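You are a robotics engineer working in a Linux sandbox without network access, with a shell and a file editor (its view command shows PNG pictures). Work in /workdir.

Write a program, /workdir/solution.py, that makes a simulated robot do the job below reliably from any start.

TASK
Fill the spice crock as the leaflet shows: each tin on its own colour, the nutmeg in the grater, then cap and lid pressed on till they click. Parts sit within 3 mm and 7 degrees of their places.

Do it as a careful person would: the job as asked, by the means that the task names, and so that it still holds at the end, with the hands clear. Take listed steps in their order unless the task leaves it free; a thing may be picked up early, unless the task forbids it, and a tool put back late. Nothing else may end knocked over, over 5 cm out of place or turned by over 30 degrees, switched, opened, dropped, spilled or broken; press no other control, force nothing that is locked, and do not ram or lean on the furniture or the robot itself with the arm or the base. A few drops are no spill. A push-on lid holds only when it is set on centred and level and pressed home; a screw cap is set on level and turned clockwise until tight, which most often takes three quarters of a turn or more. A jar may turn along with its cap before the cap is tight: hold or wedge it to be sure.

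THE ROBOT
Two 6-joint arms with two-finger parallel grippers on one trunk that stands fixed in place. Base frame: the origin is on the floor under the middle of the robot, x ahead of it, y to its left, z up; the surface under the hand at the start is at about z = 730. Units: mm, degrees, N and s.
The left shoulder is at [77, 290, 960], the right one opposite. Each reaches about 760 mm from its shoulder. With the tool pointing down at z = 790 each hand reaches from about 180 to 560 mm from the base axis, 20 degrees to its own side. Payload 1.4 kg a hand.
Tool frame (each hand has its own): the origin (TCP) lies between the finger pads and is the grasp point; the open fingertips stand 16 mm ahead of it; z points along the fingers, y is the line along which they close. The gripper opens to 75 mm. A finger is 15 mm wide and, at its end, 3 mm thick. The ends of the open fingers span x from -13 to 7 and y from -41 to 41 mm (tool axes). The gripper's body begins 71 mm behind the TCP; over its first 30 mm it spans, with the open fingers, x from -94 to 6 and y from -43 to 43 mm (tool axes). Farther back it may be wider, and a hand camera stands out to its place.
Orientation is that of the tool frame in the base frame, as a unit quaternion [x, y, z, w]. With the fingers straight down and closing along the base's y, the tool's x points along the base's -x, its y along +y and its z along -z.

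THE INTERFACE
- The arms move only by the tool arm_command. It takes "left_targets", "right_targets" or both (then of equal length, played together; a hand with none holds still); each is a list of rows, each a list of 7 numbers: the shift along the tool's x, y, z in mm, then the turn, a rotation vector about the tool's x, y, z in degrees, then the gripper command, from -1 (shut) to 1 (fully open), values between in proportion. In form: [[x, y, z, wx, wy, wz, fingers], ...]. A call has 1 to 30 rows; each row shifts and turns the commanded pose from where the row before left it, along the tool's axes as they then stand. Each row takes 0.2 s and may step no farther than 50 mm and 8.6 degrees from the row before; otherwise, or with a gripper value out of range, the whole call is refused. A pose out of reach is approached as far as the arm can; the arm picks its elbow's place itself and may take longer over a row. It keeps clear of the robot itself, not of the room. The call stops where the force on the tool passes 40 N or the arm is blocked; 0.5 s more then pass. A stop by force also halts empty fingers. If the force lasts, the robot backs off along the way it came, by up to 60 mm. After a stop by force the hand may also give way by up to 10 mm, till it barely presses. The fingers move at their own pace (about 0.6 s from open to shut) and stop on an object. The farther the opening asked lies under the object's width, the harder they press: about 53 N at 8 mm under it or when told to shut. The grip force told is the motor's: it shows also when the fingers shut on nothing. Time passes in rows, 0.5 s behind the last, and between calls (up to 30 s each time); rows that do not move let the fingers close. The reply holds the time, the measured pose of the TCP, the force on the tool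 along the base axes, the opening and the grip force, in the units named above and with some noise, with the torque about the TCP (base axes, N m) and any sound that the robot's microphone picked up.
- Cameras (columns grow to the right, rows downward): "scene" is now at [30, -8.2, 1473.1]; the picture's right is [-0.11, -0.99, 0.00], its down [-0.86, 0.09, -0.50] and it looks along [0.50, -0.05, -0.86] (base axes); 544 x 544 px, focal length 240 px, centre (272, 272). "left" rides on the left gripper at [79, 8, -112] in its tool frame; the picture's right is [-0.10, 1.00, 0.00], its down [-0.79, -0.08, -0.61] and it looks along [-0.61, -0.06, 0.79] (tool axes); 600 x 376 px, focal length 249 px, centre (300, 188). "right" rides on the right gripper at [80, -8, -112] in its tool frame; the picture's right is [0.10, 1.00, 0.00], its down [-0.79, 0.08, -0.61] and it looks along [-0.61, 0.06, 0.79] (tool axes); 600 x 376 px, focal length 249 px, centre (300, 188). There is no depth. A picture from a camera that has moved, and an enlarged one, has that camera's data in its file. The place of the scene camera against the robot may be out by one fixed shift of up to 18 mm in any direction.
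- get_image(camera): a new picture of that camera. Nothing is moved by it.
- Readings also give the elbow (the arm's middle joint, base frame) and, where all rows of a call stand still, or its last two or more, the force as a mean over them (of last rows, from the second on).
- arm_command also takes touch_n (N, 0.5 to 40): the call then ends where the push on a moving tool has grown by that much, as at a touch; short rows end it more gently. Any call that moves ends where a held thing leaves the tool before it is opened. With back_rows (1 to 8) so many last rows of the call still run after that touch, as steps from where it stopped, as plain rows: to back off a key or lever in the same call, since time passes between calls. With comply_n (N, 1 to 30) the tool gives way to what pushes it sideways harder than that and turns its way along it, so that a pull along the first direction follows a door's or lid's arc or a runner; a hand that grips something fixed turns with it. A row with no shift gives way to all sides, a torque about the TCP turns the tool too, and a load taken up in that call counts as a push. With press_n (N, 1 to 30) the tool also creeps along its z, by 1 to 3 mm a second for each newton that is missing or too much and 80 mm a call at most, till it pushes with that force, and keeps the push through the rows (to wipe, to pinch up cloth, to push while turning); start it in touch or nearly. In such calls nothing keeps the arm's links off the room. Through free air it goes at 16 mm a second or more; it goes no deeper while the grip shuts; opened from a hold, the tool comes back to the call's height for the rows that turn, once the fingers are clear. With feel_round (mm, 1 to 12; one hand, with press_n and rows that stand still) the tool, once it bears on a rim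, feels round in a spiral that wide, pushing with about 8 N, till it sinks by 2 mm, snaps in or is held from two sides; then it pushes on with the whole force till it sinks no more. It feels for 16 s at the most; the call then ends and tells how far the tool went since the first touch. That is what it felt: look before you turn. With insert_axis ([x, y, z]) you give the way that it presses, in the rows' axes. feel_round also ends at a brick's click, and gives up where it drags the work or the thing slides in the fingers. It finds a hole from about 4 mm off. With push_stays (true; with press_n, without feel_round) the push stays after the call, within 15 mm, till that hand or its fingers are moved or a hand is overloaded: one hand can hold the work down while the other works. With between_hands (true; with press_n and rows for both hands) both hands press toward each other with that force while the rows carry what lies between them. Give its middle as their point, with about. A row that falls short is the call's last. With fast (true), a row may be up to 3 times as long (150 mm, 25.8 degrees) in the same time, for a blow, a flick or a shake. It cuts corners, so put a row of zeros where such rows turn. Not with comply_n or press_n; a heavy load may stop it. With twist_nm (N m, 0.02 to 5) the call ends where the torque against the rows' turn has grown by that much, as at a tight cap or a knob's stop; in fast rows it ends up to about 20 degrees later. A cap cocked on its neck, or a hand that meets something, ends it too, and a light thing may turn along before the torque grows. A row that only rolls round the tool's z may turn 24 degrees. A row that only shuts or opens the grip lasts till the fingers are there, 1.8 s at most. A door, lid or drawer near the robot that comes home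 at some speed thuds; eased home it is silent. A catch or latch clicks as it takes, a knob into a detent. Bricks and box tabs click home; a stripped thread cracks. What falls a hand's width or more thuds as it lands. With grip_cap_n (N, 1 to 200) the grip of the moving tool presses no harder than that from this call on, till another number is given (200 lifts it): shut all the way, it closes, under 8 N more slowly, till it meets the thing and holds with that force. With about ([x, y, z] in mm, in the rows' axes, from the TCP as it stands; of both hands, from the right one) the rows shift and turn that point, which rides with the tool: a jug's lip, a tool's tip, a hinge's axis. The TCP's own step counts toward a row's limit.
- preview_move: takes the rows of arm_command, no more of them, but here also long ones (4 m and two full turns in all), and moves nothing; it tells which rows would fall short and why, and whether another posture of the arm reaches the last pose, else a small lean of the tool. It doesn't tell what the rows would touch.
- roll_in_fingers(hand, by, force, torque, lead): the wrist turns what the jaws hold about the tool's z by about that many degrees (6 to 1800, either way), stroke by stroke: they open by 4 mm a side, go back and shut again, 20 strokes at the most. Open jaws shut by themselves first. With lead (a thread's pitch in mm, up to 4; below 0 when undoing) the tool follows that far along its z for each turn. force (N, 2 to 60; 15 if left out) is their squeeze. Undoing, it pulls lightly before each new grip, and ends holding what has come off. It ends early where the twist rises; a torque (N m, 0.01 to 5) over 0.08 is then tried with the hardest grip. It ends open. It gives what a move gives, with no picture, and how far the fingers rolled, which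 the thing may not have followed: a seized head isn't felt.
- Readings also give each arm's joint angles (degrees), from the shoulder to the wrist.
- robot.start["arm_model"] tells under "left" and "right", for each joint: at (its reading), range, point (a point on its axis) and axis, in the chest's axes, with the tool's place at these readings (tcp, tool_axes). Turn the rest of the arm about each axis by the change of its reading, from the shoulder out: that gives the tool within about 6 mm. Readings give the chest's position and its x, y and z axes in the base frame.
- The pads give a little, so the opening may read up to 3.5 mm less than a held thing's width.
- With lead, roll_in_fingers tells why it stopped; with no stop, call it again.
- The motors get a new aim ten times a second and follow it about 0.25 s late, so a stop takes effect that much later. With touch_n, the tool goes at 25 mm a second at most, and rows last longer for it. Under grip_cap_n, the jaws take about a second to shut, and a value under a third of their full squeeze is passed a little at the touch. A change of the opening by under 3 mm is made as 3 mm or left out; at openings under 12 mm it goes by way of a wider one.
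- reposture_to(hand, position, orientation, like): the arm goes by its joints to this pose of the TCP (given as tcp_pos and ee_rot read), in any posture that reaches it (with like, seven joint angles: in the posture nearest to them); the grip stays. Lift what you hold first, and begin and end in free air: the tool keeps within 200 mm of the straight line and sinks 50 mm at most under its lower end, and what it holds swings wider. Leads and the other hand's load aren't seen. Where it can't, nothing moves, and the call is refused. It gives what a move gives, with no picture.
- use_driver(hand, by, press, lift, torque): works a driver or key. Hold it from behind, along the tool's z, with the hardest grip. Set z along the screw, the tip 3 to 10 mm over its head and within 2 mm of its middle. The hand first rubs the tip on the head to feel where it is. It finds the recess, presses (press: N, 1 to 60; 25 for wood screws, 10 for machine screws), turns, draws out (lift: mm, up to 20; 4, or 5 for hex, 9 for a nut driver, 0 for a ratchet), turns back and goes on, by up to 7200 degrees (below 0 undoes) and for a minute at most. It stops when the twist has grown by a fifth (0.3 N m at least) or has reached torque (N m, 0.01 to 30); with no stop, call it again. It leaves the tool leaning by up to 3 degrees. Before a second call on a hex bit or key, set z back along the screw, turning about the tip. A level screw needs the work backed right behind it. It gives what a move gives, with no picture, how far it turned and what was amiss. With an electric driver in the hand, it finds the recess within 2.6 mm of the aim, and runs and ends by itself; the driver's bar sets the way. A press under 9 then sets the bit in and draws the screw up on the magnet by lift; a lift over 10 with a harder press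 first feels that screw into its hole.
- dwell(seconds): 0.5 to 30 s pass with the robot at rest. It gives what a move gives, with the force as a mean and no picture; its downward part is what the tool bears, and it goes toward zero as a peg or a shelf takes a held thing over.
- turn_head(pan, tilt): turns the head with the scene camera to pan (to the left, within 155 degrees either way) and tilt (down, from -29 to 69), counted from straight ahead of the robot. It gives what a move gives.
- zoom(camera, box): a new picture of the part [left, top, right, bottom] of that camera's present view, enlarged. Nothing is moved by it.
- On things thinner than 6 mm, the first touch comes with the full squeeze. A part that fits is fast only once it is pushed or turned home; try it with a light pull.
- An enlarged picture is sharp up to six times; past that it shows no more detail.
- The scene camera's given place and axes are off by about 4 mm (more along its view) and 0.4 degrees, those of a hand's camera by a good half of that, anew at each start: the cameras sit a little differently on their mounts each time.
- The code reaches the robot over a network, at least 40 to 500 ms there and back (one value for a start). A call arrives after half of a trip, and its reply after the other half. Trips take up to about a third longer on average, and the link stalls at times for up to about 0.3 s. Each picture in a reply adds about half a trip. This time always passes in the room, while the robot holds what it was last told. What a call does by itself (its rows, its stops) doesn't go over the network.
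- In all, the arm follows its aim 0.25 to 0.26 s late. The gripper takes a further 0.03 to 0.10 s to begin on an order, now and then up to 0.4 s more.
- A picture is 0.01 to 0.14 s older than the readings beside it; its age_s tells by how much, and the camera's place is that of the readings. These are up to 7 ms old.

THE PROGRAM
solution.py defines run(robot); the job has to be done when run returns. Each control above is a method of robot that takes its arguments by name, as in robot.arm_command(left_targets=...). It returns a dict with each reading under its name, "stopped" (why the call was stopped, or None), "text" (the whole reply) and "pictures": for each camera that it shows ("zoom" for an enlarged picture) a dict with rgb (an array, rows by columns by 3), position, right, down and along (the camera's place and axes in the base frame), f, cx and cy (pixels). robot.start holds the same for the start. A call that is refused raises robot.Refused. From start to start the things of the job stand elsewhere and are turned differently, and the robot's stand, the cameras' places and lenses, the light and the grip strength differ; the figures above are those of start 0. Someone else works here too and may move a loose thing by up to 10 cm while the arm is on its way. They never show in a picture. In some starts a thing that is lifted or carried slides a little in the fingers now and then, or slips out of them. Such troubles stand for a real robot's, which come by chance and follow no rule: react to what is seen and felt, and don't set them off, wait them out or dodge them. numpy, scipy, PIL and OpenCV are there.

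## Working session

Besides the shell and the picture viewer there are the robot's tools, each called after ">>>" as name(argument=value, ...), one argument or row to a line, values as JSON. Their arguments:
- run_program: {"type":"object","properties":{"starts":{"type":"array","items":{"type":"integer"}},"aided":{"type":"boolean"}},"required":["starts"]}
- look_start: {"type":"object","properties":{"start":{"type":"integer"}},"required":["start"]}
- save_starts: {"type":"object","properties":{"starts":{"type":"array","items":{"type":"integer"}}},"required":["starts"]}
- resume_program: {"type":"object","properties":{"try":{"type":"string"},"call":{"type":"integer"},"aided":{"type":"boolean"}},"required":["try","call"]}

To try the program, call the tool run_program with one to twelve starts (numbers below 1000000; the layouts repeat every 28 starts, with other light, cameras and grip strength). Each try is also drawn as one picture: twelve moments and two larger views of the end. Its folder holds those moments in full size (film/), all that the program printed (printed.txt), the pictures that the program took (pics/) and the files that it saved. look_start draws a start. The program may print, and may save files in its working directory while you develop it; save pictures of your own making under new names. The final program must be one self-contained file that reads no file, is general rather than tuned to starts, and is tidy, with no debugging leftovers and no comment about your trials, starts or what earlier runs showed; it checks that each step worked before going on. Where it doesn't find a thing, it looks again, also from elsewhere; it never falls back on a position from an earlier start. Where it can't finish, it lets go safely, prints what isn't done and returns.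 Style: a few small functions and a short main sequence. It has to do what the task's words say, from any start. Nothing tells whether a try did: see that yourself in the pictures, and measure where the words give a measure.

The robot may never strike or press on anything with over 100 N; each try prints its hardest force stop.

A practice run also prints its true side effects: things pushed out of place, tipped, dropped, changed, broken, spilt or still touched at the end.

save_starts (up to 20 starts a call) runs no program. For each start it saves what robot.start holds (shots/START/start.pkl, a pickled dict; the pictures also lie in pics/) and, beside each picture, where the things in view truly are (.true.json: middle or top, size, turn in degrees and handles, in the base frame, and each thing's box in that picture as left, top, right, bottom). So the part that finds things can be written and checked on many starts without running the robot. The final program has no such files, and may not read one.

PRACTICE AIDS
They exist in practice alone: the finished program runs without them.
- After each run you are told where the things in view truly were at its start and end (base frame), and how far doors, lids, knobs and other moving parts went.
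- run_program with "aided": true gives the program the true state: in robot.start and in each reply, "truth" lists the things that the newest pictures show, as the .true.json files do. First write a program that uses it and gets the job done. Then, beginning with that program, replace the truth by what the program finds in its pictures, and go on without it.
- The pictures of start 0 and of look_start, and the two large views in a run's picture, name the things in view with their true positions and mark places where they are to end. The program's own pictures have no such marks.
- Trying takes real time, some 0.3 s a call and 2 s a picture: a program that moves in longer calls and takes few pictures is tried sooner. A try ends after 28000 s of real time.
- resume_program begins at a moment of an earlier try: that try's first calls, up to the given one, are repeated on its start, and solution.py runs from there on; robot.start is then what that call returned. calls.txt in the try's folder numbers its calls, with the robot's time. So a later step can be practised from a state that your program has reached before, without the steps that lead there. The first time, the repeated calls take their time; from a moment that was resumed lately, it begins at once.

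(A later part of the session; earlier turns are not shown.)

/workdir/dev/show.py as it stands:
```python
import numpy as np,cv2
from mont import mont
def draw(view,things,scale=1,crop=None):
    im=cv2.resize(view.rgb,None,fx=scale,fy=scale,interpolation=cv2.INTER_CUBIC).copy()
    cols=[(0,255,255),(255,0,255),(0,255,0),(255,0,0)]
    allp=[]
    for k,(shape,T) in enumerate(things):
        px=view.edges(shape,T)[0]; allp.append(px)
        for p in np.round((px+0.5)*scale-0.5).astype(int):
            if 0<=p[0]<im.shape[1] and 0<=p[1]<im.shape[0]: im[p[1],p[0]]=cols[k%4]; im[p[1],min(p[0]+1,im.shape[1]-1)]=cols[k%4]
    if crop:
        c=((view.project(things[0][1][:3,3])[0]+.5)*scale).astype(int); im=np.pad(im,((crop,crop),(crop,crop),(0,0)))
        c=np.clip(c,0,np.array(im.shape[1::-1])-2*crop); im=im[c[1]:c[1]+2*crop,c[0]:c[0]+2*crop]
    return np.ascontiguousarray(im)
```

```bash
cd /workdir; cat dev/p3_arm.py dev/p4_plan.py
```

```text
# ---------------------------------------------------------------- the arms

UPPER_ARM, FOREARM, WRIST, FOREARM_BEND = 264.0, 252.2, 74.0, 13.8
TOOL_TO_WRIST = np.array([-44, 0, -166.3])
DOWN = pose(turn=(0, 180, 0))
FINGER = (15, -7, 3), (-23, -30.5, 9), (-47, -72, 20), (-60, -94, 27)  # z, back edge, thickness
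FINGER_FRONT = 6
JOINT_RANGE = (-140, -20, 5, -9, -84, -115), (160, 170, 170, 160, 84, 115)
SLACK = np.array([0.7, 1.6, 1.6, 2.6, 2.0, 2.4])  # joint travel that takes up friction and play
STIFFNESS = np.array([400, 400, 300, 25, 16, 20])  # N m per radian


def joints(side, T):
    """Joint angles for tool poses (azimuth, shoulder, elbow, wrist, lean, roll), and the stretch."""
    x, y, z = (T[..., :3, i] for i in range(3))
    wrist = T[..., :3, 3] + T[..., :3, :3] @ TOOL_TO_WRIST - (60, 300 * side, 960)
    out = unit(wrist * (1, 1, 0))
    across = np.cross((0, 0, 1), out)
    pitch = np.arctan2((z * out).sum(-1), -z[..., 2])
    r, h = (wrist * out).sum(-1) - 20 - WRIST * np.sin(pitch), wrist[..., 2] + WRIST * np.cos(pitch)
    stretch = np.hypot(r, h)
    d = np.clip(stretch, 50, 512)
    shoulder = np.arctan2(h, r) + np.arccos((d ** 2 + UPPER_ARM ** 2 - FOREARM ** 2) / (2 * d * UPPER_ARM))
    elbow = np.arccos((d ** 2 - UPPER_ARM ** 2 - FOREARM ** 2) / (2 * UPPER_ARM * FOREARM))
    angles = (np.arctan2(out[..., 1], out[..., 0]), shoulder, elbow, pitch - shoulder + elbow,
              np.arcsin((z * across).sum(-1)), np.arctan2((x * across).sum(-1), (y * across).sum(-1)))
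    return np.degrees(np.stack(angles, -1)), stretch


def tool_pose(side, angles):
    azimuth, shoulder, elbow, wrist, lean, roll = angles
    pitch = wrist + shoulder - elbow
    T = pose((60, 300 * side, 960)) @ spin(azimuth) @ pose((20, 0, 0), (0, -shoulder, 0))
    T = T @ pose((UPPER_ARM, 0, 0), (0, elbow, 0)) @ pose((FOREARM, 0, 0), (0, shoulder - elbow - pitch, 0))
    return T @ pose((0, 0, -WRIST), (lean, 0, 0)) @ DOWN @ spin(roll) @ pose(-TOOL_TO_WRIST)


def fingers(opening, margin=0.0, profile=FINGER):
    """Both fingers' shape in the tool frame."""
    inner, front = opening / 2 - margin, FINGER_FRONT + margin
    stacks = []
    for way in (1, -1):
        rings = [[(x, way * y, z + margin) for x, y in ((front, inner), (front, inner + thick + 2 * margin),
                  (back - margin, inner + thick + 2 * margin), (back - margin, inner))][::way]
                 for z, back, thick in profile[::-1]]
        stacks.append(np.array(rings + [[np.mean(rings[-1], 0)] * 4]))
    return Shape(*stacks)


class Arm:
    """One arm. Its readings are mapped to the head camera's frame by offset and twist."""

    def __init__(self, robot, name, side):
        self.robot, self.name, self.side, self.reply = robot, name, side, robot.start
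        self.offset, self.twist, self.opening, self.parked = np.eye(4), np.eye(4), 75.0, False
        self.lens = robot.start["pictures"][name]
        self.held, self.heard, self.goal, self.shunned = None, [], self.tool, []
        self.mount = self.given_mount = inv(self.reading) @ camera_pose(self.lens)

    @property
    def reading(self):
        turn = Rotation.from_quat(self.reply[self.name + "_ee_rot"]).as_rotvec(degrees=True)
        return pose(self.reply[self.name + "_tcp_pos"], turn)

    @property
    def tool(self):
        return self.offset @ self.reading @ self.twist

    @property
    def part(self):
        return self.tool @ self.held

    @property
    def width(self):
        return self.reply[self.name + "_width"]

    @property
    def force(self):
        return np.array(self.reply.get(self.name + "_mean force", self.reply[self.name + "_force"]))

    def as_read(self, T):
        return inv(self.offset) @ T @ inv(self.twist)

    def follow(self, path, rest=0, **options):
        """Pass through closely spaced poses (as read), then stand still for some rows; tells whether it got through."""
        steps = [inv(a) @ b for a, b in zip([self.reading] + path, path)] + [np.eye(4)] * rest
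        rows = [[float(v) for v in (*step[:3, 3], *turn_of(step), self.opening / 37.5 - 1)] for step in steps]
        for first in range(0, len(rows), 30):
            self.reply = self.robot.arm_command(**{self.name + "_targets": rows[first:first + 30]}, **options)
            self.heard += self.reply.get("heard", "").split(", ")
            if self.reply["stopped"] or first + 30 < len(path) and norm((self.reading - path[first + 29])[:3, 3]) > 40:
                return False
        return True

    def line(self, start, end, step):
        change = change_between(start, end)
        count = int(max(norm(change[:3]) / step, norm(change[3:]) / 6)) + 1
        return [nudge(start, change * k / count) for k in range(1, count + 1)]

    def arc(self, start, end, step):
        """Poses from start to end, with the joints turning evenly."""
        a, b = joints(self.side, np.array([start, end]))[0]
        path = [start] + [tool_pose(self.side, q) for q in np.linspace(a, b, int(abs(b - a).max() / 5) + 2)[1:]]
        return [T for one, two in zip(path, path[1:]) for T in self.line(one, two, step)]

    def go(self, path, T, within):
        """Follow a path (as read) that should end near T."""
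        self.goal, self.parked = T, False
        if not self.follow(path, rest=1) or norm((self.tool - T)[:3, 3]) > within:
            raise Trouble(self.reply["stopped"] or f"the {self.name} arm falls short")

    def shift(self, T, step):
        """Go straight to T; tells whether nothing stopped the hand."""
        return self.follow(self.line(self.reading, self.as_read(T), step), rest=1)

    def reach(self, T):
        """Go straight to T, and make up for what friction leaves undone."""
        self.shift(up(6) @ T, step=8)
        for _ in range(3):
            self.go(self.line(self.reading, self.as_read(T), 4), T, within=12)
            if norm((self.tool - T)[:3, 3]) < 1.8:
                break

    def travel(self, T, height):
        """Go to T by way of the given height."""
        start, end = self.reading, self.as_read(T)
        high = [up(max(height - self.offset[2, 3] - P[2, 3], 0)) @ P for P in (start, end)]
        high = [tool_pose(self.side, np.clip(joints(self.side, P)[0], *JOINT_RANGE)) for P in high]
        self.go(self.arc(start, high[0], 25) + self.arc(*high, 48) + self.arc(high[1], end, 25), T, within=40)

    def approach(self, T):
        """Come down to T with all joints moving as they will on the way further down."""
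        end = self.as_read(T)
        here, below = joints(self.side, np.array([end, up(-25) @ end]))[0]
        start = tool_pose(self.side, here - SLACK * np.where(below - here > -0.15, 1, -1))
        start = up(max(end[2, 3] + 6 - start[2, 3], 0)) @ start
        self.go(self.line(self.reading, start, 20) + self.line(start, end, 6), T, within=20)

    def press(self, force, rows, **options):
        """Creep straight down till the hand bears with this force."""
        down = [float(-v) for v in self.tool[2, :3]]
        return self.follow([], rest=rows, press_n=force, insert_axis=down, **options)

    def bend(self, change):
        """Change the joints' aims by these angles."""
        end = tool_pose(self.side, joints(self.side, self.reading)[0] + change)
        return self.follow(self.line(self.reading, end, 4), rest=3)

    def press_home(self):
        """Bear down ever harder, with no push to the side, till a click is heard; then let up."""
        start, bent = self.tool, np.zeros(6)
        for force in (8, 14, 20, 25, 29, 33, 34):
            if "snap" in self.heard or norm((self.tool - start)[:2, 3]) > 8:
                break
            angles = joints(self.side, self.reading)[0]
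            levers = [(tool_pose(self.side, angles + 0.1 * joint) - self.reading)[:3, 3] for joint in np.eye(6)]
            torques = np.array(levers) / np.radians(100) @ np.clip((0, 0, force) - self.force, -7, 7)
            bent -= np.degrees(torques / STIFFNESS)
            if not self.bend(-np.degrees(torques / STIFFNESS)):
                return
        self.bend(-bent)

    def set_fingers(self, opening, **options):
        self.opening = opening
        self.follow([], rest=3, **options)

    def look(self, shape, T, margin, screens=()):
        """An enlarged view, from this hand, of where the shape should be."""
        picture = enlarge(self.robot, self.name, self.lens, self.tool @ self.mount, apply(T, shape.corners), margin)
        read = camera_pose(picture) @ inv(self.given_mount)
        self.reply = {**self.reply, self.name + "_tcp_pos": read[:3, 3],
                      self.name + "_ee_rot": Rotation.from_matrix(read[:3, :3]).as_quat()}
        return View(picture, self.tool @ self.mount, [(fingers(self.width, 1.5), self.tool), *screens])


# ---------------------------------------------------------------- choosing grasps and ways

HEADINGS = np.arange(0, 360, 11.25)
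PAD, FINGER_ENDS = np.array([-1.5, 0, 10]), [(6.5, 0, 16), (-6.5, 0, 16)]
PLAY = 10  # between each open finger and the part
REGRASP = 4.0  # the effort that it takes to set a part down and pick it up again
HAND = np.array([(x, y, z) for x in range(-94, 7, 20) for y in (-43, -15, 15, 43) for z in (-71, -101)]
                + [(x, y, z) for x, z in ((105, -102), (68, -128), (120, -122), (60, -150)) for y in (-32, -10, 10, 32)])
TRUNK_FRONT, TRUNK_TOP = 185, 900


class Relief:
    """A map of the heights of everything but one part."""

    def __init__(self, scene, but, margin=3):
        self.top = np.full((450, 900), scene.floor - BOARD_THICK, np.float32)
        self.top[:TRUNK_FRONT // 2] = TRUNK_TOP
        faces = np.concatenate([apply(T, shape.triangles) for shape, T in [(BOARD, scene.board), *scene.solids(but)]])
        heights, outlines = faces[..., 2].max(1), np.stack(self.cells(faces)[::-1], -1)
        for i in np.argsort(heights):
            cv2.fillConvexPoly(self.top, outlines[i], heights[i])
        self.top = cv2.dilate(self.top, np.ones((margin, margin)))

    @staticmethod
    def cells(points):
        return tuple(np.clip((points[..., i] + low) / 2, 0, high).astype(np.int32)
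                     for i, low, high in ((0, 0, 449), (1, 900, 899)))

    def under(self, points):
        return self.top[self.cells(points)]

    def gaps(self, tools, points):
        """How high these points of the tool are over what is under them, at each of these poses."""
        spots = np.einsum("nij,pj->npi", tools[:, :3, :3], points, optimize=True) + tools[:, None, :3, 3]
        return spots[..., 2] - self.under(spots)


def grasps(kind):
    """Tool poses in the part's frame, by heading and lean."""
    leaning = [pose(turn=(0, -lean, 0)) @ DOWN @ pose(-PAD) for lean in kind.leans]
    leaning = [up(tips - apply(T, FINGER_ENDS)[:, 2].min()) @ T for tips in kind.tips for T in leaning]
    return np.array([spin(heading) for heading in HEADINGS])[:, None] @ np.array(leaning)


def strain(arm, tools):
    """How near the arm comes to its limits at and over these tool poses; infinite beyond them."""
    angles, stretch = joints(arm.side, arm.as_read(np.array([tools, up(50) @ tools])))
    azimuth, _, elbow, wrist, lean, roll = np.moveaxis(angles, -1, 0)
    cost = (np.maximum(stretch - 455, 0) / 32) ** 2 + (roll / 100) ** 6 + (lean / 55) ** 4 + np.clip(0.5 - wrist / 12, 0, 2)
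    able = (stretch < 508) & (elbow < 135) & (wrist > -7) & (wrist < 150) & (abs(roll) < 110) & (abs(lean) < 72)
    return np.where(able & (azimuth * arm.side > -68), cost, np.inf).max(0)


def effort(arms, relief, kind, places, play):
    """How hard it is to hold a part at these places, by place, arm, heading and lean."""
    tools = np.array(places)[:, None, None] @ grasps(kind)
    hand = np.r_[HAND, fingers(kind.width + 2 * play).points[::9], fingers(kind.width + play).corners]
    wanted, costs = np.clip(2 + 0.15 * (16 - hand[:, 2]), 0, 18), []
    for arm in arms:
        cost = strain(arm, tools) + 80 * (1 + tools[..., 2, 2]) ** 3 + 30 * tools[..., 2, 1] ** 2
        cost += np.repeat(np.subtract(kind.tips, kind.tips[0]), len(kind.leans)) / 6
        cost += 3 * sum(likeness(tools, T, 50, 25) for T in arm.shunned)
        able = np.isfinite(cost)
        gaps = relief.gaps(tools[able], hand)
        cost[able] += np.where(gaps.min(1) < 0, np.inf, 3 * (np.maximum(1 - gaps / wanted, 0) ** 2).max(1))
        costs.append(cost)
    return np.stack(costs, 1)


def rests(scene, relief, name):
    """Free places to set the part down, as pairs: its pose when let go, and at rest."""
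    kind, T = KINDS[name], scene.loose[name]
    turns = [spin(a) for a in HEADINGS[::2]]
    attitudes = [(turn, turn) for turn in (turns if kind is TIN else turns[:1])]
    if tilt_of(T) > 60:
        lying = pose(turn=turn_of(T))
        lying = pose(-apply(lying, kind.shape.corners).mean(0) * (1, 1, 0)) @ lying
        attitudes += [(turn @ lying,) * 2 for turn in turns]
    elif tilt_of(T) > 10 and kind is CAP:
        attitudes += [(turn @ pose(turn=(0, 20, 0)), turn) for turn in turns]
    attitudes = [[up(-apply(P, kind.shape.corners)[:, 2].min()) @ P for P in pair] for pair in attitudes]
    room = norm(kind.shape.corners[:, :2], axis=1).max() + 10
    disc = lathe([(r, 0) for r in np.linspace(0, room, 6)]).reshape(-1, 3)
    spots = apply(scene.board, [(x, y, 0 if abs(x) < BOARD_HALF[0] else -BOARD_THICK)
                                for x in (-165, -50, 40) for y in range(-420, 421, 60)])
    return [pose(spot) @ np.array(pair) for spot in spots for pair in attitudes
            if abs(relief.under(spot + disc) - spot[2]).max() < 2]


def plan(arms, scene, name):
    """The arm and the grasp for the part's next move, the place where it ends, and whether that is its seat."""
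    if name not in scene.loose:
        raise Trouble(f"the {name} is not to be seen")
    kind, relief = KINDS[name], Relief(scene, but=name)

    def spun(costs):
        """A round part may be taken at one heading and put down at another."""
        return costs if kind is TIN else costs.min(2, keepdims=True)

    seat = scene.crock @ (up(kind.mouth) if kind is NUTMEG else scene.seat(name))
    places, onward = np.array([[seat, seat]]), np.zeros(1)
    pick, puts = effort(arms, relief, kind, [scene.loose[name]], PLAY)[0], 1.5 * effort(arms, relief, kind, [seat], PLAY / 2)
    if (pick + spun(puts)[0]).min() > REGRASP + 1 and (free := rests(scene, relief, name)):
        places, onward = np.r_[places, free], np.r_[0, np.full(len(free), np.inf)]
        picks = effort(arms, relief, kind, places[1:, 1], PLAY)
        puts = np.r_[puts, effort(arms, relief, kind, places[1:, 0], PLAY) if kind is CAP else picks]
        for _ in range(3):
            holding = (spun(puts) + onward[:, None, None, None]).min(0)
            onward[1:] = REGRASP + (picks + holding).min((1, 2, 3))
    total = pick + spun(puts) + onward[:, None, None, None]
    if not np.isfinite(total.min()):
        raise Trouble(f"no grasp takes the {name} to its seat")
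    place, arm, heading, lean = np.unravel_index(total.argmin(), total.shape)
    turn = 0 if kind is TIN else HEADINGS[puts[place, arm, :, lean].argmin()] - HEADINGS[heading]
    return arms[arm], grasps(kind)[heading, lean], places[place] @ spin(turn), place == 0


def low_way(arm, scene, name, end):
    """Tool poses that carry the held part to the end, round or just over what is in the way."""
    relief, share = Relief(scene, but=name, margin=15), np.linspace(0, 1, 41)
    points = np.r_[HAND, fingers(arm.width).corners, apply(arm.held, KINDS[name].shape.points[::3])]
    angles = np.linspace(*joints(arm.side, arm.as_read(np.array([arm.tool, end])))[0], len(share))
    direct = np.array([arm.offset @ tool_pose(arm.side, q) @ arm.twist for q in angles])
    ways = []
    for bulge in (0, 50, 100, 150, 200):
        way = direct.copy()
        way[:, 0, 3] -= bulge * np.sin(np.pi * share) ** 0.7
        way[:, 2, 3] = maximum_filter1d(way[:, 2, 3] + 18 - relief.gaps(way, points).min(1), 7)
        if not bulge or np.isfinite(strain(arm, way[5:-5])).all():
            ways.append((way, -way[:, 2, 3].mean() - 0.06 * bulge))
    return list(best(ways)[0])
```

```bash
cd /workdir; cat dev/p5_survey.py
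```

```text
# ---------------------------------------------------------------- finding things with the head camera

TABLE = 730
COLOURS = {  # log red, green and blue, against the board's grey
    "lid": (0.11, -0.1, -0.25), "turmeric": (0.69, 0.68, -0.26), "bay": (-0.56, 0.22, -0.37),
    "paprika": (0.48, -0.61, -0.59), "juniper": (-0.86, -0.24, 0.5), "sumac": (-0.12, -0.51, 0.38),
    "mace": (0.67, 0.22, -0.46), "ginger": (0.6, 0.7, 0.76), "cloves": (0, -0.26, -0.48),
    "cap": (0.7, 0.65, -0.05), "grater": (0, 0, 0), "nutmeg": (0.02, -0.24, -0.56)}
SHINY = {"cap": 2.0, "grater": 5.0}  # how many times more their colour varies


class Head:
    """The scene camera, turned to the table."""

    def __init__(self, robot):
        robot.turn_head(pan=0, tilt=58)
        self.robot, self.lens = robot, robot.get_image(camera="scene")["pictures"]["scene"]

    def look(self, place, radius):
        ring = place + lathe([(radius, 0)])[0]
        picture = enlarge(self.robot, "scene", self.lens, camera_pose(self.lens), ring, 0)
        return View(picture, camera_pose(picture))


def difference(colours, other):
    """The squared difference of log colours, in which hue counts for more than brightness."""
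    brighter = (colours - other).mean(-1, keepdims=True)
    return ((colours - other - brighter) ** 2).sum(-1) + (brighter[..., 0] / 2.5) ** 2


def colour_at(view, points):
    pixels = view.project(points)[0].astype(int)
    x, y = np.clip(pixels, 0, view.size - 1).T
    return np.median(view.colours[y, x], 0)


def bay_colours(view, crock, height):
    """Whose colour shows in each bay at this height: the angle of the bay for each name."""
    angles, patch = np.arange(0, 360, 45), np.mgrid[64:76:2, -14:15:2, height:height + 1].reshape(3, -1).T
    seen = np.array([colour_at(view, apply(crock @ spin(a), patch)) for a in angles])
    known = np.array([COLOURS[name] for name in TINS])
    misfit = difference(0.8 * (known - known.mean(0))[:, None], seen - seen.mean(0))
    return dict(zip(TINS, angles[linear_sum_assignment(misfit)[1]].tolist()))


def find_board(head, scene):
    """Find the empty crock, the colours of its bays and the board under it."""
    level = pose((480, 0, TABLE + BOARD_THICK))
    wide = head.look(level[:3, 3], 620)
    guesses = [pose((0, y, 0)) @ level @ spin(a) for y in (-150, 0, 150) for a in range(0, 45, 9)]
    crock = search(wide, CROCK, guesses, 150, (30, 10, 0.4, 20))[0]
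    close = head.look(crock[:3, 3], 130)
    crock, score = locate(close, CROCK, crock, 30, (20, 20, 0.4, 20))
    if score < 0.45:
        raise Trouble("the crock is not to be seen")
    guesses = [pose(crock[:3, 3], (0, 0, a)) for a in range(-8, 9, 2)]
    board = search(wide, BOARD, guesses, 130, (30, 5, 0.05, 5))[0]
    board = pose(wide.at_height(wide.project(board[:3, 3])[0], crock[2, 3]), turn_of(board))
    scene.board, scene.crock = fit(wide, BOARD, board, (30, 0.1, 0.02, 5))[0], crock
    scene.bays = bay_colours(close, crock, FLOOR)


def find_crock(head, scene):
    """See where on the board the crock stands now, unless something hides it."""
    filled, crock = scene.filled_crock(), scene.crock
    for radius, reach in ((240, 110), (130, 10)):
        view = head.look(crock[:3, 3], radius)
        crock = search(view, filled, around(crock, view, (0,), (0, -8, 8)), reach, (20, 4, 0.1, 8))[0]
        crock = pose(view.at_height(view.project(crock[:3, 3])[0], scene.floor) - crock[:3, 3]) @ crock
        crock, score = fit(view, filled, crock, (5, 0.1, 0.1, 5))
    if score > 0.3:
        scene.crock = crock
    return view


def attitudes(kind, downhill):
    """The ways that a part can stand, lean off an edge or lie, each with the doubt about its tilt."""
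    turns = [spin(a) for a in range(0, 360, 15)]
    upright = turns if kind is TIN else turns[:1]
    ways = [(upright, 1.5)]
    if downhill.any() and kind is not NUTMEG:
        angles = {LID: (6, 16), CAP: (22, 34)}.get(kind, (19, 35))
        ways.append(([pose(turn=np.cross((0, 0, a), downhill)) @ turn for turn in upright for a in angles], 8))
    sides = [pose(turn=(0, 90, 0))] if kind in (TIN, GRATER) else []
    sides += [pose(turn=(90 * way, 0, 0)) @ spin(22.5 * way) for way in (1, -1) if kind is TIN]
    return ways + [([turn @ side for turn in turns], 4) for side in sides]


def settle(view, relief, shape, T):
    """T moved along the line of sight till the shape rests on what is under it."""
    away = unit(T[:3, 3] - view.eye)
    for _ in range(3):
        points = apply(T, shape.points)
        T = pose(away * (relief.under(points) - points[:, 2]).max() / away[2] * 0.8) @ T
    return T


def recognise(view, relief, kind, pixel):
    """Scored poses for a part that shows about this pixel."""
    corners = kind.shape.corners
    middle, radius = (corners.min(0) + corners.max(0)) / 2, np.ptp(corners[:, 0]) / 2
    place = view.at_height(pixel, relief.top.min() + middle[2] + 6)
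    place = view.at_height(pixel, relief.under(place) + middle[2])
    ring = lathe([(radius + 10, 0)])[0]
    heights = relief.under(place + ring)
    for turns, tilt in attitudes(kind, unit((heights.mean() - heights) @ ring) * (np.ptp(heights) > 4)):
        guesses = [settle(view, relief, kind.shape, pose(place) @ turn @ pose(-middle)) for turn in turns]
        for T, score in fits(view, kind.shape, guesses, 14 + 0.5 * radius, (10, 4, tilt, 10)):
            yield settle(view, relief, kind.shape, T), score - 0.005 * tilt


def mouth_first(view, T):
    """The grater's pose, turned end for end if the end that shows is not as dark or bright as it should be."""
    toward = unit(view.eye - T[:3, 3]) @ T[:3, 2]
    height = GRATER.shape.corners[:, 2].max()
    end, side = (colour_at(view, apply(T, lathe(rings).reshape(-1, 3))).mean() for rings in (
        [(r, height * (toward > 0)) for r in (3, 6, 9)], [(13.8, height * (toward > 0))]))
    wrong = abs(toward) > 0.15 and tilt_of(T) > 45 and (end < side - 0.9) != (toward > 0)
    return T @ pose((0, 0, height), (180, 0, 0)) if wrong else T


def blur(image, width):
    return cv2.GaussianBlur(image.astype(np.float32), (0, 0), width)


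class Tile:
    """A view of a part of the table, with what stands out from the table and the board."""

    def __init__(self, view, scene):
        self.view, self.scale = view, view.f / norm(view.eye - view.at_height(view.size / 2, TABLE))
        rim = BOARD.points[BOARD.points[:, 2] == 0]
        rim = rim[view.sees(apply(scene.board, rim), [(CROCK, scene.crock)])]
        grey, wood = (colour_at(view, apply(scene.board, rim * np.r_[1 + d / BOARD_HALF, 0])) for d in (-12, 45))
        board = view.outline(apply(scene.board, BOARD.corners))
        self.colours = view.colours - grey
        self.odd = 1 - np.exp(-difference(view.colours, np.where(board[..., None], grey, wood)) / 0.2 ** 2)
        self.free = view.outline(apply(scene.board, [(x, y, 0) for x in (-290, 190) for y in (-600, 600)]))
        self.free &= blur((self.odd > 0.7) & ~board, 50 * self.scale) < 0.4
        seams = np.zeros(view.size[::-1], np.uint8)
        seams[tuple(view.edges(BOARD, scene.board)[0].round().astype(int).T[::-1])] = 1
        self.sharp = (norm(view.slopes, axis=(0, 3)) > 0.12) & (cv2.dilate(seams, np.ones((7, 9))) == 0)
        self.bare = None

    def leave_out(self, solids):
        """Do not look where these things show."""
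        outlines = [self.view.outline(apply(T, shape.corners)) for shape, T in solids]
        self.bare = blur(sum(outlines, np.zeros(self.free.shape)), 2) < 0.05

    def like(self, name):
        return self.odd * np.exp(-difference(self.colours, COLOURS[name]) / (0.3 * SHINY.get(name, 1)) ** 2)

    def candidates(self, name):
        """The pixels that look most like the part, with their strengths."""
        size = np.ptp(KINDS[name].shape.corners[:, 0]) * self.scale
        outlined = np.minimum(blur(self.sharp & self.bare, size / 2) * size / 4, 1)
        blobs = blur(self.like(name) * self.bare, size / 4) * outlined * self.free
        peaks = np.argwhere((blobs == cv2.dilate(blobs, np.ones((int(size / 2),) * 2))) & (blobs > 0.05))
        return [(blobs[y, x], self, np.array([x, y])) for y, x in peaks]

    def agreement(self, name, T):
        """How well the colours within the part's outline suit it."""
        kind, view = KINDS[name], self.view
        points = apply(T, kind.shape.corners)
        core = view.outline(points.mean(0) + (points - points.mean(0)) * (0.45 if kind is NUTMEG else 0.9))
        if not core.any() or abs(view.project(points)[0] / view.size - 0.5).max() > 0.5:
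            return 0
        suits = min(1, 0.4 + self.like(name)[core].mean()) * self.bare[view.outline(points)].mean()
        if kind is NUTMEG:
            return suits * np.clip(1.6 + 0.6 * np.percentile(self.colours[core], 20), 0.3, 1)
        if kind not in (TIN, GRATER):
            return suits
        top = self.colours[view.outline(apply(T, lathe([(6, 42), (6, 38 if kind is TIN else 42)]).reshape(-1, 3)))]
        if unit(view.eye - T[:3, 3]) @ T[:3, 2] < (-0.3 if kind is TIN else 0.1) or not len(top):
            return 0.85 * suits
        brass_knob, dark_mouth = 0.7 + 0.6 * np.percentile(top[:, 1], 97), 0.5 - 0.6 * top.mean()
        return suits * np.clip(brass_knob if kind is TIN else dark_mouth, 0.5, 1.1)


def tiles_of(head, scene, more_views=()):
    views = [head.look(apply(scene.board, (-40, y, 0)), 290) for y in (-330, 0, 330)]
    return [Tile(view, scene) for view in (*views, *more_views)]


def find(tiles, scene, name, last=None, on_crock=False):
    """The likeliest pose of a loose part, and its score."""
    def rated(tile, T, score):
        trust = np.prod([1 - 0.5 * likeness(T, P, 25, 40) for other, P in scene.mistaken if other == name])
        return T, score * tile.agreement(name, T) * trust

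    for tile in tiles:
        tile.leave_out([] if on_crock else scene.solids(but=name))
    kind, findings = KINDS[name], [(None, 0.0)]
    if last is not None:
        findings += [rated(tile, *fit(tile.view, kind.shape, last, (10, 4, 2, 10))) for tile in tiles]
    relief = Relief(replace(scene, loose={}), but=name, margin=1)
    spots = sorted((spot for tile in tiles for spot in tile.candidates(name)), key=lambda spot: -spot[0])
    for _, tile, pixel in spots[:8 if kind in (TIN, LID) else 24]:
        if best(findings)[1] < 0.55:
            findings += [rated(tile, *found) for found in recognise(tile.view, relief, kind, pixel)]
    return best(findings)


def survey(tiles, head, scene):
    """Look over the table for the loose parts, and over the crock for those in doubt; returns their scores."""
    last, scene.loose, scores = scene.loose, {}, {}
    for name in sorted(scene.todo, key=list(COLOURS).index):
        found = find(tiles, scene, name, last.get(name))
        if found[1] < 0.3:
            close = Tile(head.look(scene.crock[:3, 3], 170), scene)
            found = best([found, find([close], scene, name, last.get(name), on_crock=True)])
        scores[name] = found[1]
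        if found[1] > 0.12:
            scene.loose[name] = found[0]
    return scores
```

```bash
cd /workdir; cat dev/p6_job.py; cat dev/build.py; cat dev/replay.py; cat dev/rep.sh
```

```text
# ---------------------------------------------------------------- handling a part

CARRY = 140  # height of the empty hand over the board between places


def sight(arm, scene, name, T, reach):
    """The pose of a part near T, as this hand sees it."""
    kind = KINDS[name]
    others = [(shape, P) for shape, P in scene.solids(but=name) if norm(P[:3, 3] - T[:3, 3]) < 80]
    view = arm.look(kind.shape, T, reach + 8, others)
    seen, score = locate(view, kind.shape, T, reach, (10, 10, 4, 8))
    if score < kind.sure or norm((seen - T)[:2, 3]) > reach + 5:
        scene.mistaken.append((name, T))
        raise Trouble(f"the {name} is not where it was")
    return mouth_first(view, seen) if kind is GRATER else seen


def gripped(arm, name):
    return arm.held is not None and -5 < arm.width - KINDS[name].width < 3


def check_hold(arm, name, view=None):
    """Make sure that the part is in the fingers, and see how it sits there."""
    if not gripped(arm, name):
        raise Trouble(f"the {name} is not in the fingers")
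    shape = KINDS[name].shape
    seen, score = locate(view or arm.look(shape, arm.part, 15), shape, arm.part, 10, (5, 3 if view else 5, 5, 8))
    if score < 0.3:
        raise Trouble(f"the {name} has moved in the fingers")
    arm.held = inv(arm.tool) @ seen


def way_out(T, distance):
    """The shift by which the hand leaves a part."""
    return pose(distance * unit(0.6 * T[:3, 2] + (0, 0, 1)))


def aim(arm, name, T):
    """The tool pose that brings the held part to T, with no needless turn of a round part."""
    if KINDS[name] is not TIN:
        T = nudge(arm.part, np.r_[(T - arm.part)[:3, 3], swing(arm.part[:3, 2], T[:3, 2])])
    return T @ inv(arm.held)


def pick(arm, scene, name, grasp):
    """Take the part up, unless it lies otherwise than was thought."""
    thought, arm.opening = scene.loose[name], KINDS[name].width + 2 * PLAY
    arm.travel(way_out(thought, 55) @ thought @ grasp, scene.floor + CARRY)
    T = scene.loose[name] = sight(arm, scene, name, thought, 28)
    if likeness(T, thought, 50, 15) < 0.3:
        return False
    arm.approach(way_out(T, 22) @ T @ grasp)
    T = sight(arm, scene, name, T, 8)
    arm.reach(T @ grasp)
    arm.held = inv(arm.tool) @ T
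    arm.set_fingers(0, grip_cap_n=20 if name == "nutmeg" else 200)
    arm.shift(way_out(T, 30) @ arm.tool, step=10)
    check_hold(arm, name)
    return True


def carry(arm, scene, name, T):
    """Take the held part to T."""
    end = T @ inv(arm.held)
    way = [arm.as_read(P) for P in (arm.tool, *low_way(arm, scene, name, end), end)]
    arm.go([P for a, b in zip(way, way[1:]) for P in arm.line(a, b, 20)], end, within=40)


def release(arm, name):
    T, arm.held = arm.part, None
    arm.set_fingers(KINDS[name].width + PLAY)
    arm.shift(way_out(T, 40) @ arm.tool, step=10)


def set_down(arm, scene, name, T, rest):
    """Let go of the held part at T, on a free place where it comes to rest."""
    carry(arm, scene, name, up(25) @ T)
    check_hold(arm, name)
    arm.approach(up(10) @ aim(arm, name, T))
    arm.press(3, rows=8)
    scene.loose[name] = pose((arm.part - T)[:3, 3] * (1, 1, 0)) @ rest
    release(arm, name)


def line_up(head, arm, scene, name):
    """Bring the held part over its seat; returns the seat's pose as seen."""
    kind, filled, crock = KINDS[name], scene.filled_crock(), scene.crock
    over = up(kind.clear - kind.seat) @ scene.seat(name)
    for attempt in range(8):
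        if attempt:
            arm.approach(aim(arm, name, crock @ over))
        view = head.look(apply(crock, (0, 0, 50)), 150) if kind is LID else arm.look(kind.shape, arm.part, 50)
        check_hold(arm, name, view)
        if kind is not LID:
            view.screens.append((kind.shape, arm.part))
            crock, score = locate(view, filled, crock, 6 if attempt else 25, (10, 10, 3, 3))
            if score < 0.3:
                raise Trouble("the crock is not where it was")
        error = change_between(arm.part, aim(arm, name, crock @ over) @ arm.held)
        if attempt and max(norm(error[:2]) / kind.within, abs(error[2]) / 5, norm(error[3:]) / 1.5) < 0.9 + 0.1 * attempt:
            break
    return crock @ scene.seat(name)


def lower(arm, name, seat):
    """Push the lined-up part into its seat; tells whether it went home."""
    kind = KINDS[name]
    arm.heard.clear()
    arm.shift(up(min(kind.mouth - kind.seat - (arm.part - seat)[2, 3], 0)) @ arm.tool, step=4)
    if kind is NUTMEG:
        return norm((arm.part - seat)[:2, 3]) < 8
    for options in ({}, {"feel_round": 4}):
        arm.press(6, rows=12, **options)
        if not gripped(arm, name):
            raise Trouble(f"the {name} is not in the fingers")
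        if kind.clicks and ((arm.part - seat)[2, 3] < 7 or options):
            arm.press_home()
        if "snap" in arm.heard if kind.clicks else (arm.part - seat)[2, 3] < 4:
            return True
    return False


def insert(head, arm, scene, name, T):
    """Put the held part in its seat."""
    over = scene.floor + KINDS[name].clear + 15
    carry(arm, scene, name, up(over - T[2, 3]) @ T)
    for _ in range(3):
        if lower(arm, name, line_up(head, arm, scene, name)):
            scene.put_in(name)
            return release(arm, name)
        arm.shift(up(over - arm.part[2, 3]) @ arm.tool, step=6)
    raise Trouble(f"the {name} does not go in")


def move(head, arms, scene, name):
    """Take the part to its seat, or to a place from which it can be taken better."""
    for _ in range(2):
        arm, grasp, (T, rest), final = plan(arms, scene, name)
        park([other for other in arms if other is not arm], scene.floor)
        if pick(arm, scene, name, grasp):
            return insert(head, arm, scene, name, T) if final else set_down(arm, scene, name, T, rest)


def let_go(arm, scene, name):
    """Put back what is still held, or note that it slipped out over its seat."""
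    if gripped(arm, name):
        with suppress(Trouble):
            return set_down(arm, scene, name, scene.loose[name], scene.loose[name])
    seat = scene.crock @ scene.seat(name)
    if gripped(arm, name):
        arm.press(3, rows=20)
    if norm((arm.part - seat)[:2, 3]) < 12:
        scene.loose[name] = seat
        if name == "nutmeg":
            scene.put_in(name)
    release(arm, name)


# ---------------------------------------------------------------- the job

def park(arms, floor):
    """Take these hands out of the way and out of the head's view."""
    for arm in arms:
        if not arm.parked:
            arm.travel(pose((150, 560 * arm.side, 1000), (0, 0, 30 * arm.side)) @ DOWN, floor + CARRY)
        arm.parked = True


def calibrate(head, arm, scene):
    """Find the hand's camera by a look at the fingers, and the hand by a look at the crock."""
    for lean in (14, 6, 22):
        crock, arm.opening = scene.crock, 60
        out = unit((crock[:3, 3] - (60, 300 * arm.side, 0)) * (1, 1, 0))
        over = pose(crock[:3, 3] - 35 * out + (0, 0, 135), swing((1, 0, 0), out))
        arm.travel(over @ pose(turn=(0, -lean, 0)) @ DOWN, scene.floor + CARRY)
        tips = fingers(arm.width, profile=FINGER[:2])
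        view = arm.look(tips, arm.tool, 10)
        view.screens = []
        seen, sure = locate(view, tips, arm.tool, 10, (6, 6, 0.1, 0.1))
        arm.mount = inv(seen) @ view.camera if sure > 0.3 else arm.given_mount
        seen, score = locate(arm.look(CROCK, crock, 35), CROCK, crock, 45, (20, 20, 5, 8))
        tool, reading = crock @ inv(seen) @ arm.tool, arm.reading
        park([arm], scene.floor)
        find_crock(head, scene)
        if sure > 0.3 and score > 0.45 and norm((scene.crock - crock)[:3, 3]) < 4:
            arm.offset = pose((tool - reading)[:3, 3])
            arm.twist = inv(arm.offset @ reading) @ tool
            return
    raise Trouble(f"the {arm.name} hand does not see its fingers and the crock")


def look_about(arm, scene):
    """A view from this hand of its half of the table."""
    arm.opening = 75
    arm.travel(pose((480, 290 * arm.side, scene.floor + 190)) @ DOWN, scene.floor + CARRY)
    view = arm.look(BOARD, scene.board, 0)
    park([arm], scene.floor)
    return view


def stays_in(head, view, scene, name):
    """Whether the part is seen in its seat or, as the nutmeg does not show there, nowhere else."""
    if name == "nutmeg":
        return find(tiles_of(head, scene), scene, name)[1] < 0.55
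    seat = scene.crock @ scene.seat(name)
    view.screens = scene.solids(but=name)
    seen, score = fit(view, KINDS[name].shape, seat, (5, 1, 3, 6))
    return score > 0.2 and likeness(seen, seat, 6, 10) > 0.3


def take_stock(head, arms, scene):
    """With the hands clear, see whether the last step has worked and where everything is now."""
    for arm in arms:
        if arm.held is not None:
            let_go(arm, scene, scene.todo[0])
    park(arms, scene.floor)
    view, name, scene.unchecked = find_crock(head, scene), scene.unchecked, None
    if name and not stays_in(head, view, scene, name):
        scene.seated.remove(name)
        scene.loose[name] = scene.crock @ scene.seat(name)
    if name == TINS[-1] and bay_colours(view, scene.crock, 35) != scene.bays:
        print("The tins do not all seem to be on their own colours.")
    if scene.todo and survey(tiles_of(head, scene), head, scene)[scene.todo[0]] < 0.25:
        survey(tiles_of(head, scene, [look_about(arm, scene) for arm in arms]), head, scene)


def fill(head, arms, scene):
    """Move part after part, looking afresh before each move."""
    stages = []
    while stages.count(len(scene.seated)) < 10:
        stages.append(len(scene.seated))
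        try:
            take_stock(head, arms, scene)
            if not scene.todo:
                return
            move(head, arms, scene, scene.todo[0])
        except Trouble as trouble:
            print(f"Looking again: {trouble}.")
            for arm in arms:
                arm.shunned += [] if arm.parked else [arm.goal]
        for arm in arms if scene.unchecked else ():
            arm.shunned.clear()
    raise Trouble("the same step fails again and again")


def run(robot):
    arms, scene = (Arm(robot, "left", 1), Arm(robot, "right", -1)), Scene()
    try:
        park(arms, TABLE)
        head = Head(robot)
        find_board(head, scene)
        for arm in arms:
            calibrate(head, arm, scene)
        fill(head, arms, scene)
        print("The crock is filled and closed.")
    except (Trouble, robot.Refused) as trouble:
        print(f"Stopped: {trouble}. Not in place: {', '.join(scene.todo)}.")
        for arm in arms:
            with suppress(Trouble, robot.Refused):
                if arm.held is not None:
                    let_go(arm, scene, scene.todo[0])
                park([arm], TABLE + BOARD_THICK)
import sys,os
d=os.path.dirname(os.path.abspath(__file__))
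def text(parts): return ''.join(open(f'{d}/{p}.py').read().rstrip('\n')+'\n\n\n' for p in parts if os.path.exists(f'{d}/{p}.py')).rstrip('\n')+'\n'
PARTS=['p1_geometry','p2_vision','p3_arm','p4_plan','p5_survey','p6_job']
open(f'{d}/prog.py','w').write(text(PARTS))
if len(sys.argv)>1 and sys.argv[1]!='lib':
    extra=[a for a in sys.argv[1:] if a!='final']
    open(f'{d}/../solution.py','w').write(text(PARTS+extra))
import sys,pickle,time,glob; sys.path.insert(0,'/workdir/dev')
import prog
from prog import *
from show import *
np.set_printoptions(precision=1,suppress=True,linewidth=200)
def load(run):
    return pickle.load(open(f'/workdir/runs/{run}/views.pkl','rb'))
def view(d,k):
    r=d['views'][k]; return View(r['pic'],r['camera'],[(Shape(*s),T) for s,T in r['screens']])
def ang(T): return f'{T[:3,3]} tilt{tilt_of(T):.1f} yaw{np.degrees(np.arctan2(T[1,0],T[0,0])):.1f}'
#!/bin/bash
# summary of debug logs: dev/rep.sh 019
cd /workdir
for d in runs/$1_start*; do echo "== $d $(grep END $d/log.txt | tail -1 | cut -c1-24) moves $(grep -c 'plan ->' $d/log.txt) looks/lineup $(grep -c ' crock 0' $d/log.txt)"
grep -h "MOVED\|PRINT L\|PRINT S\|PRINT The t\|stays_in.*False\|lower -> False\|feel_round\|stopped: s\|thud\|Error" $d/log.txt | grep -v "MOVED nutmeg" | sed 's/  */ /g' | cut -c1-150; done
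```

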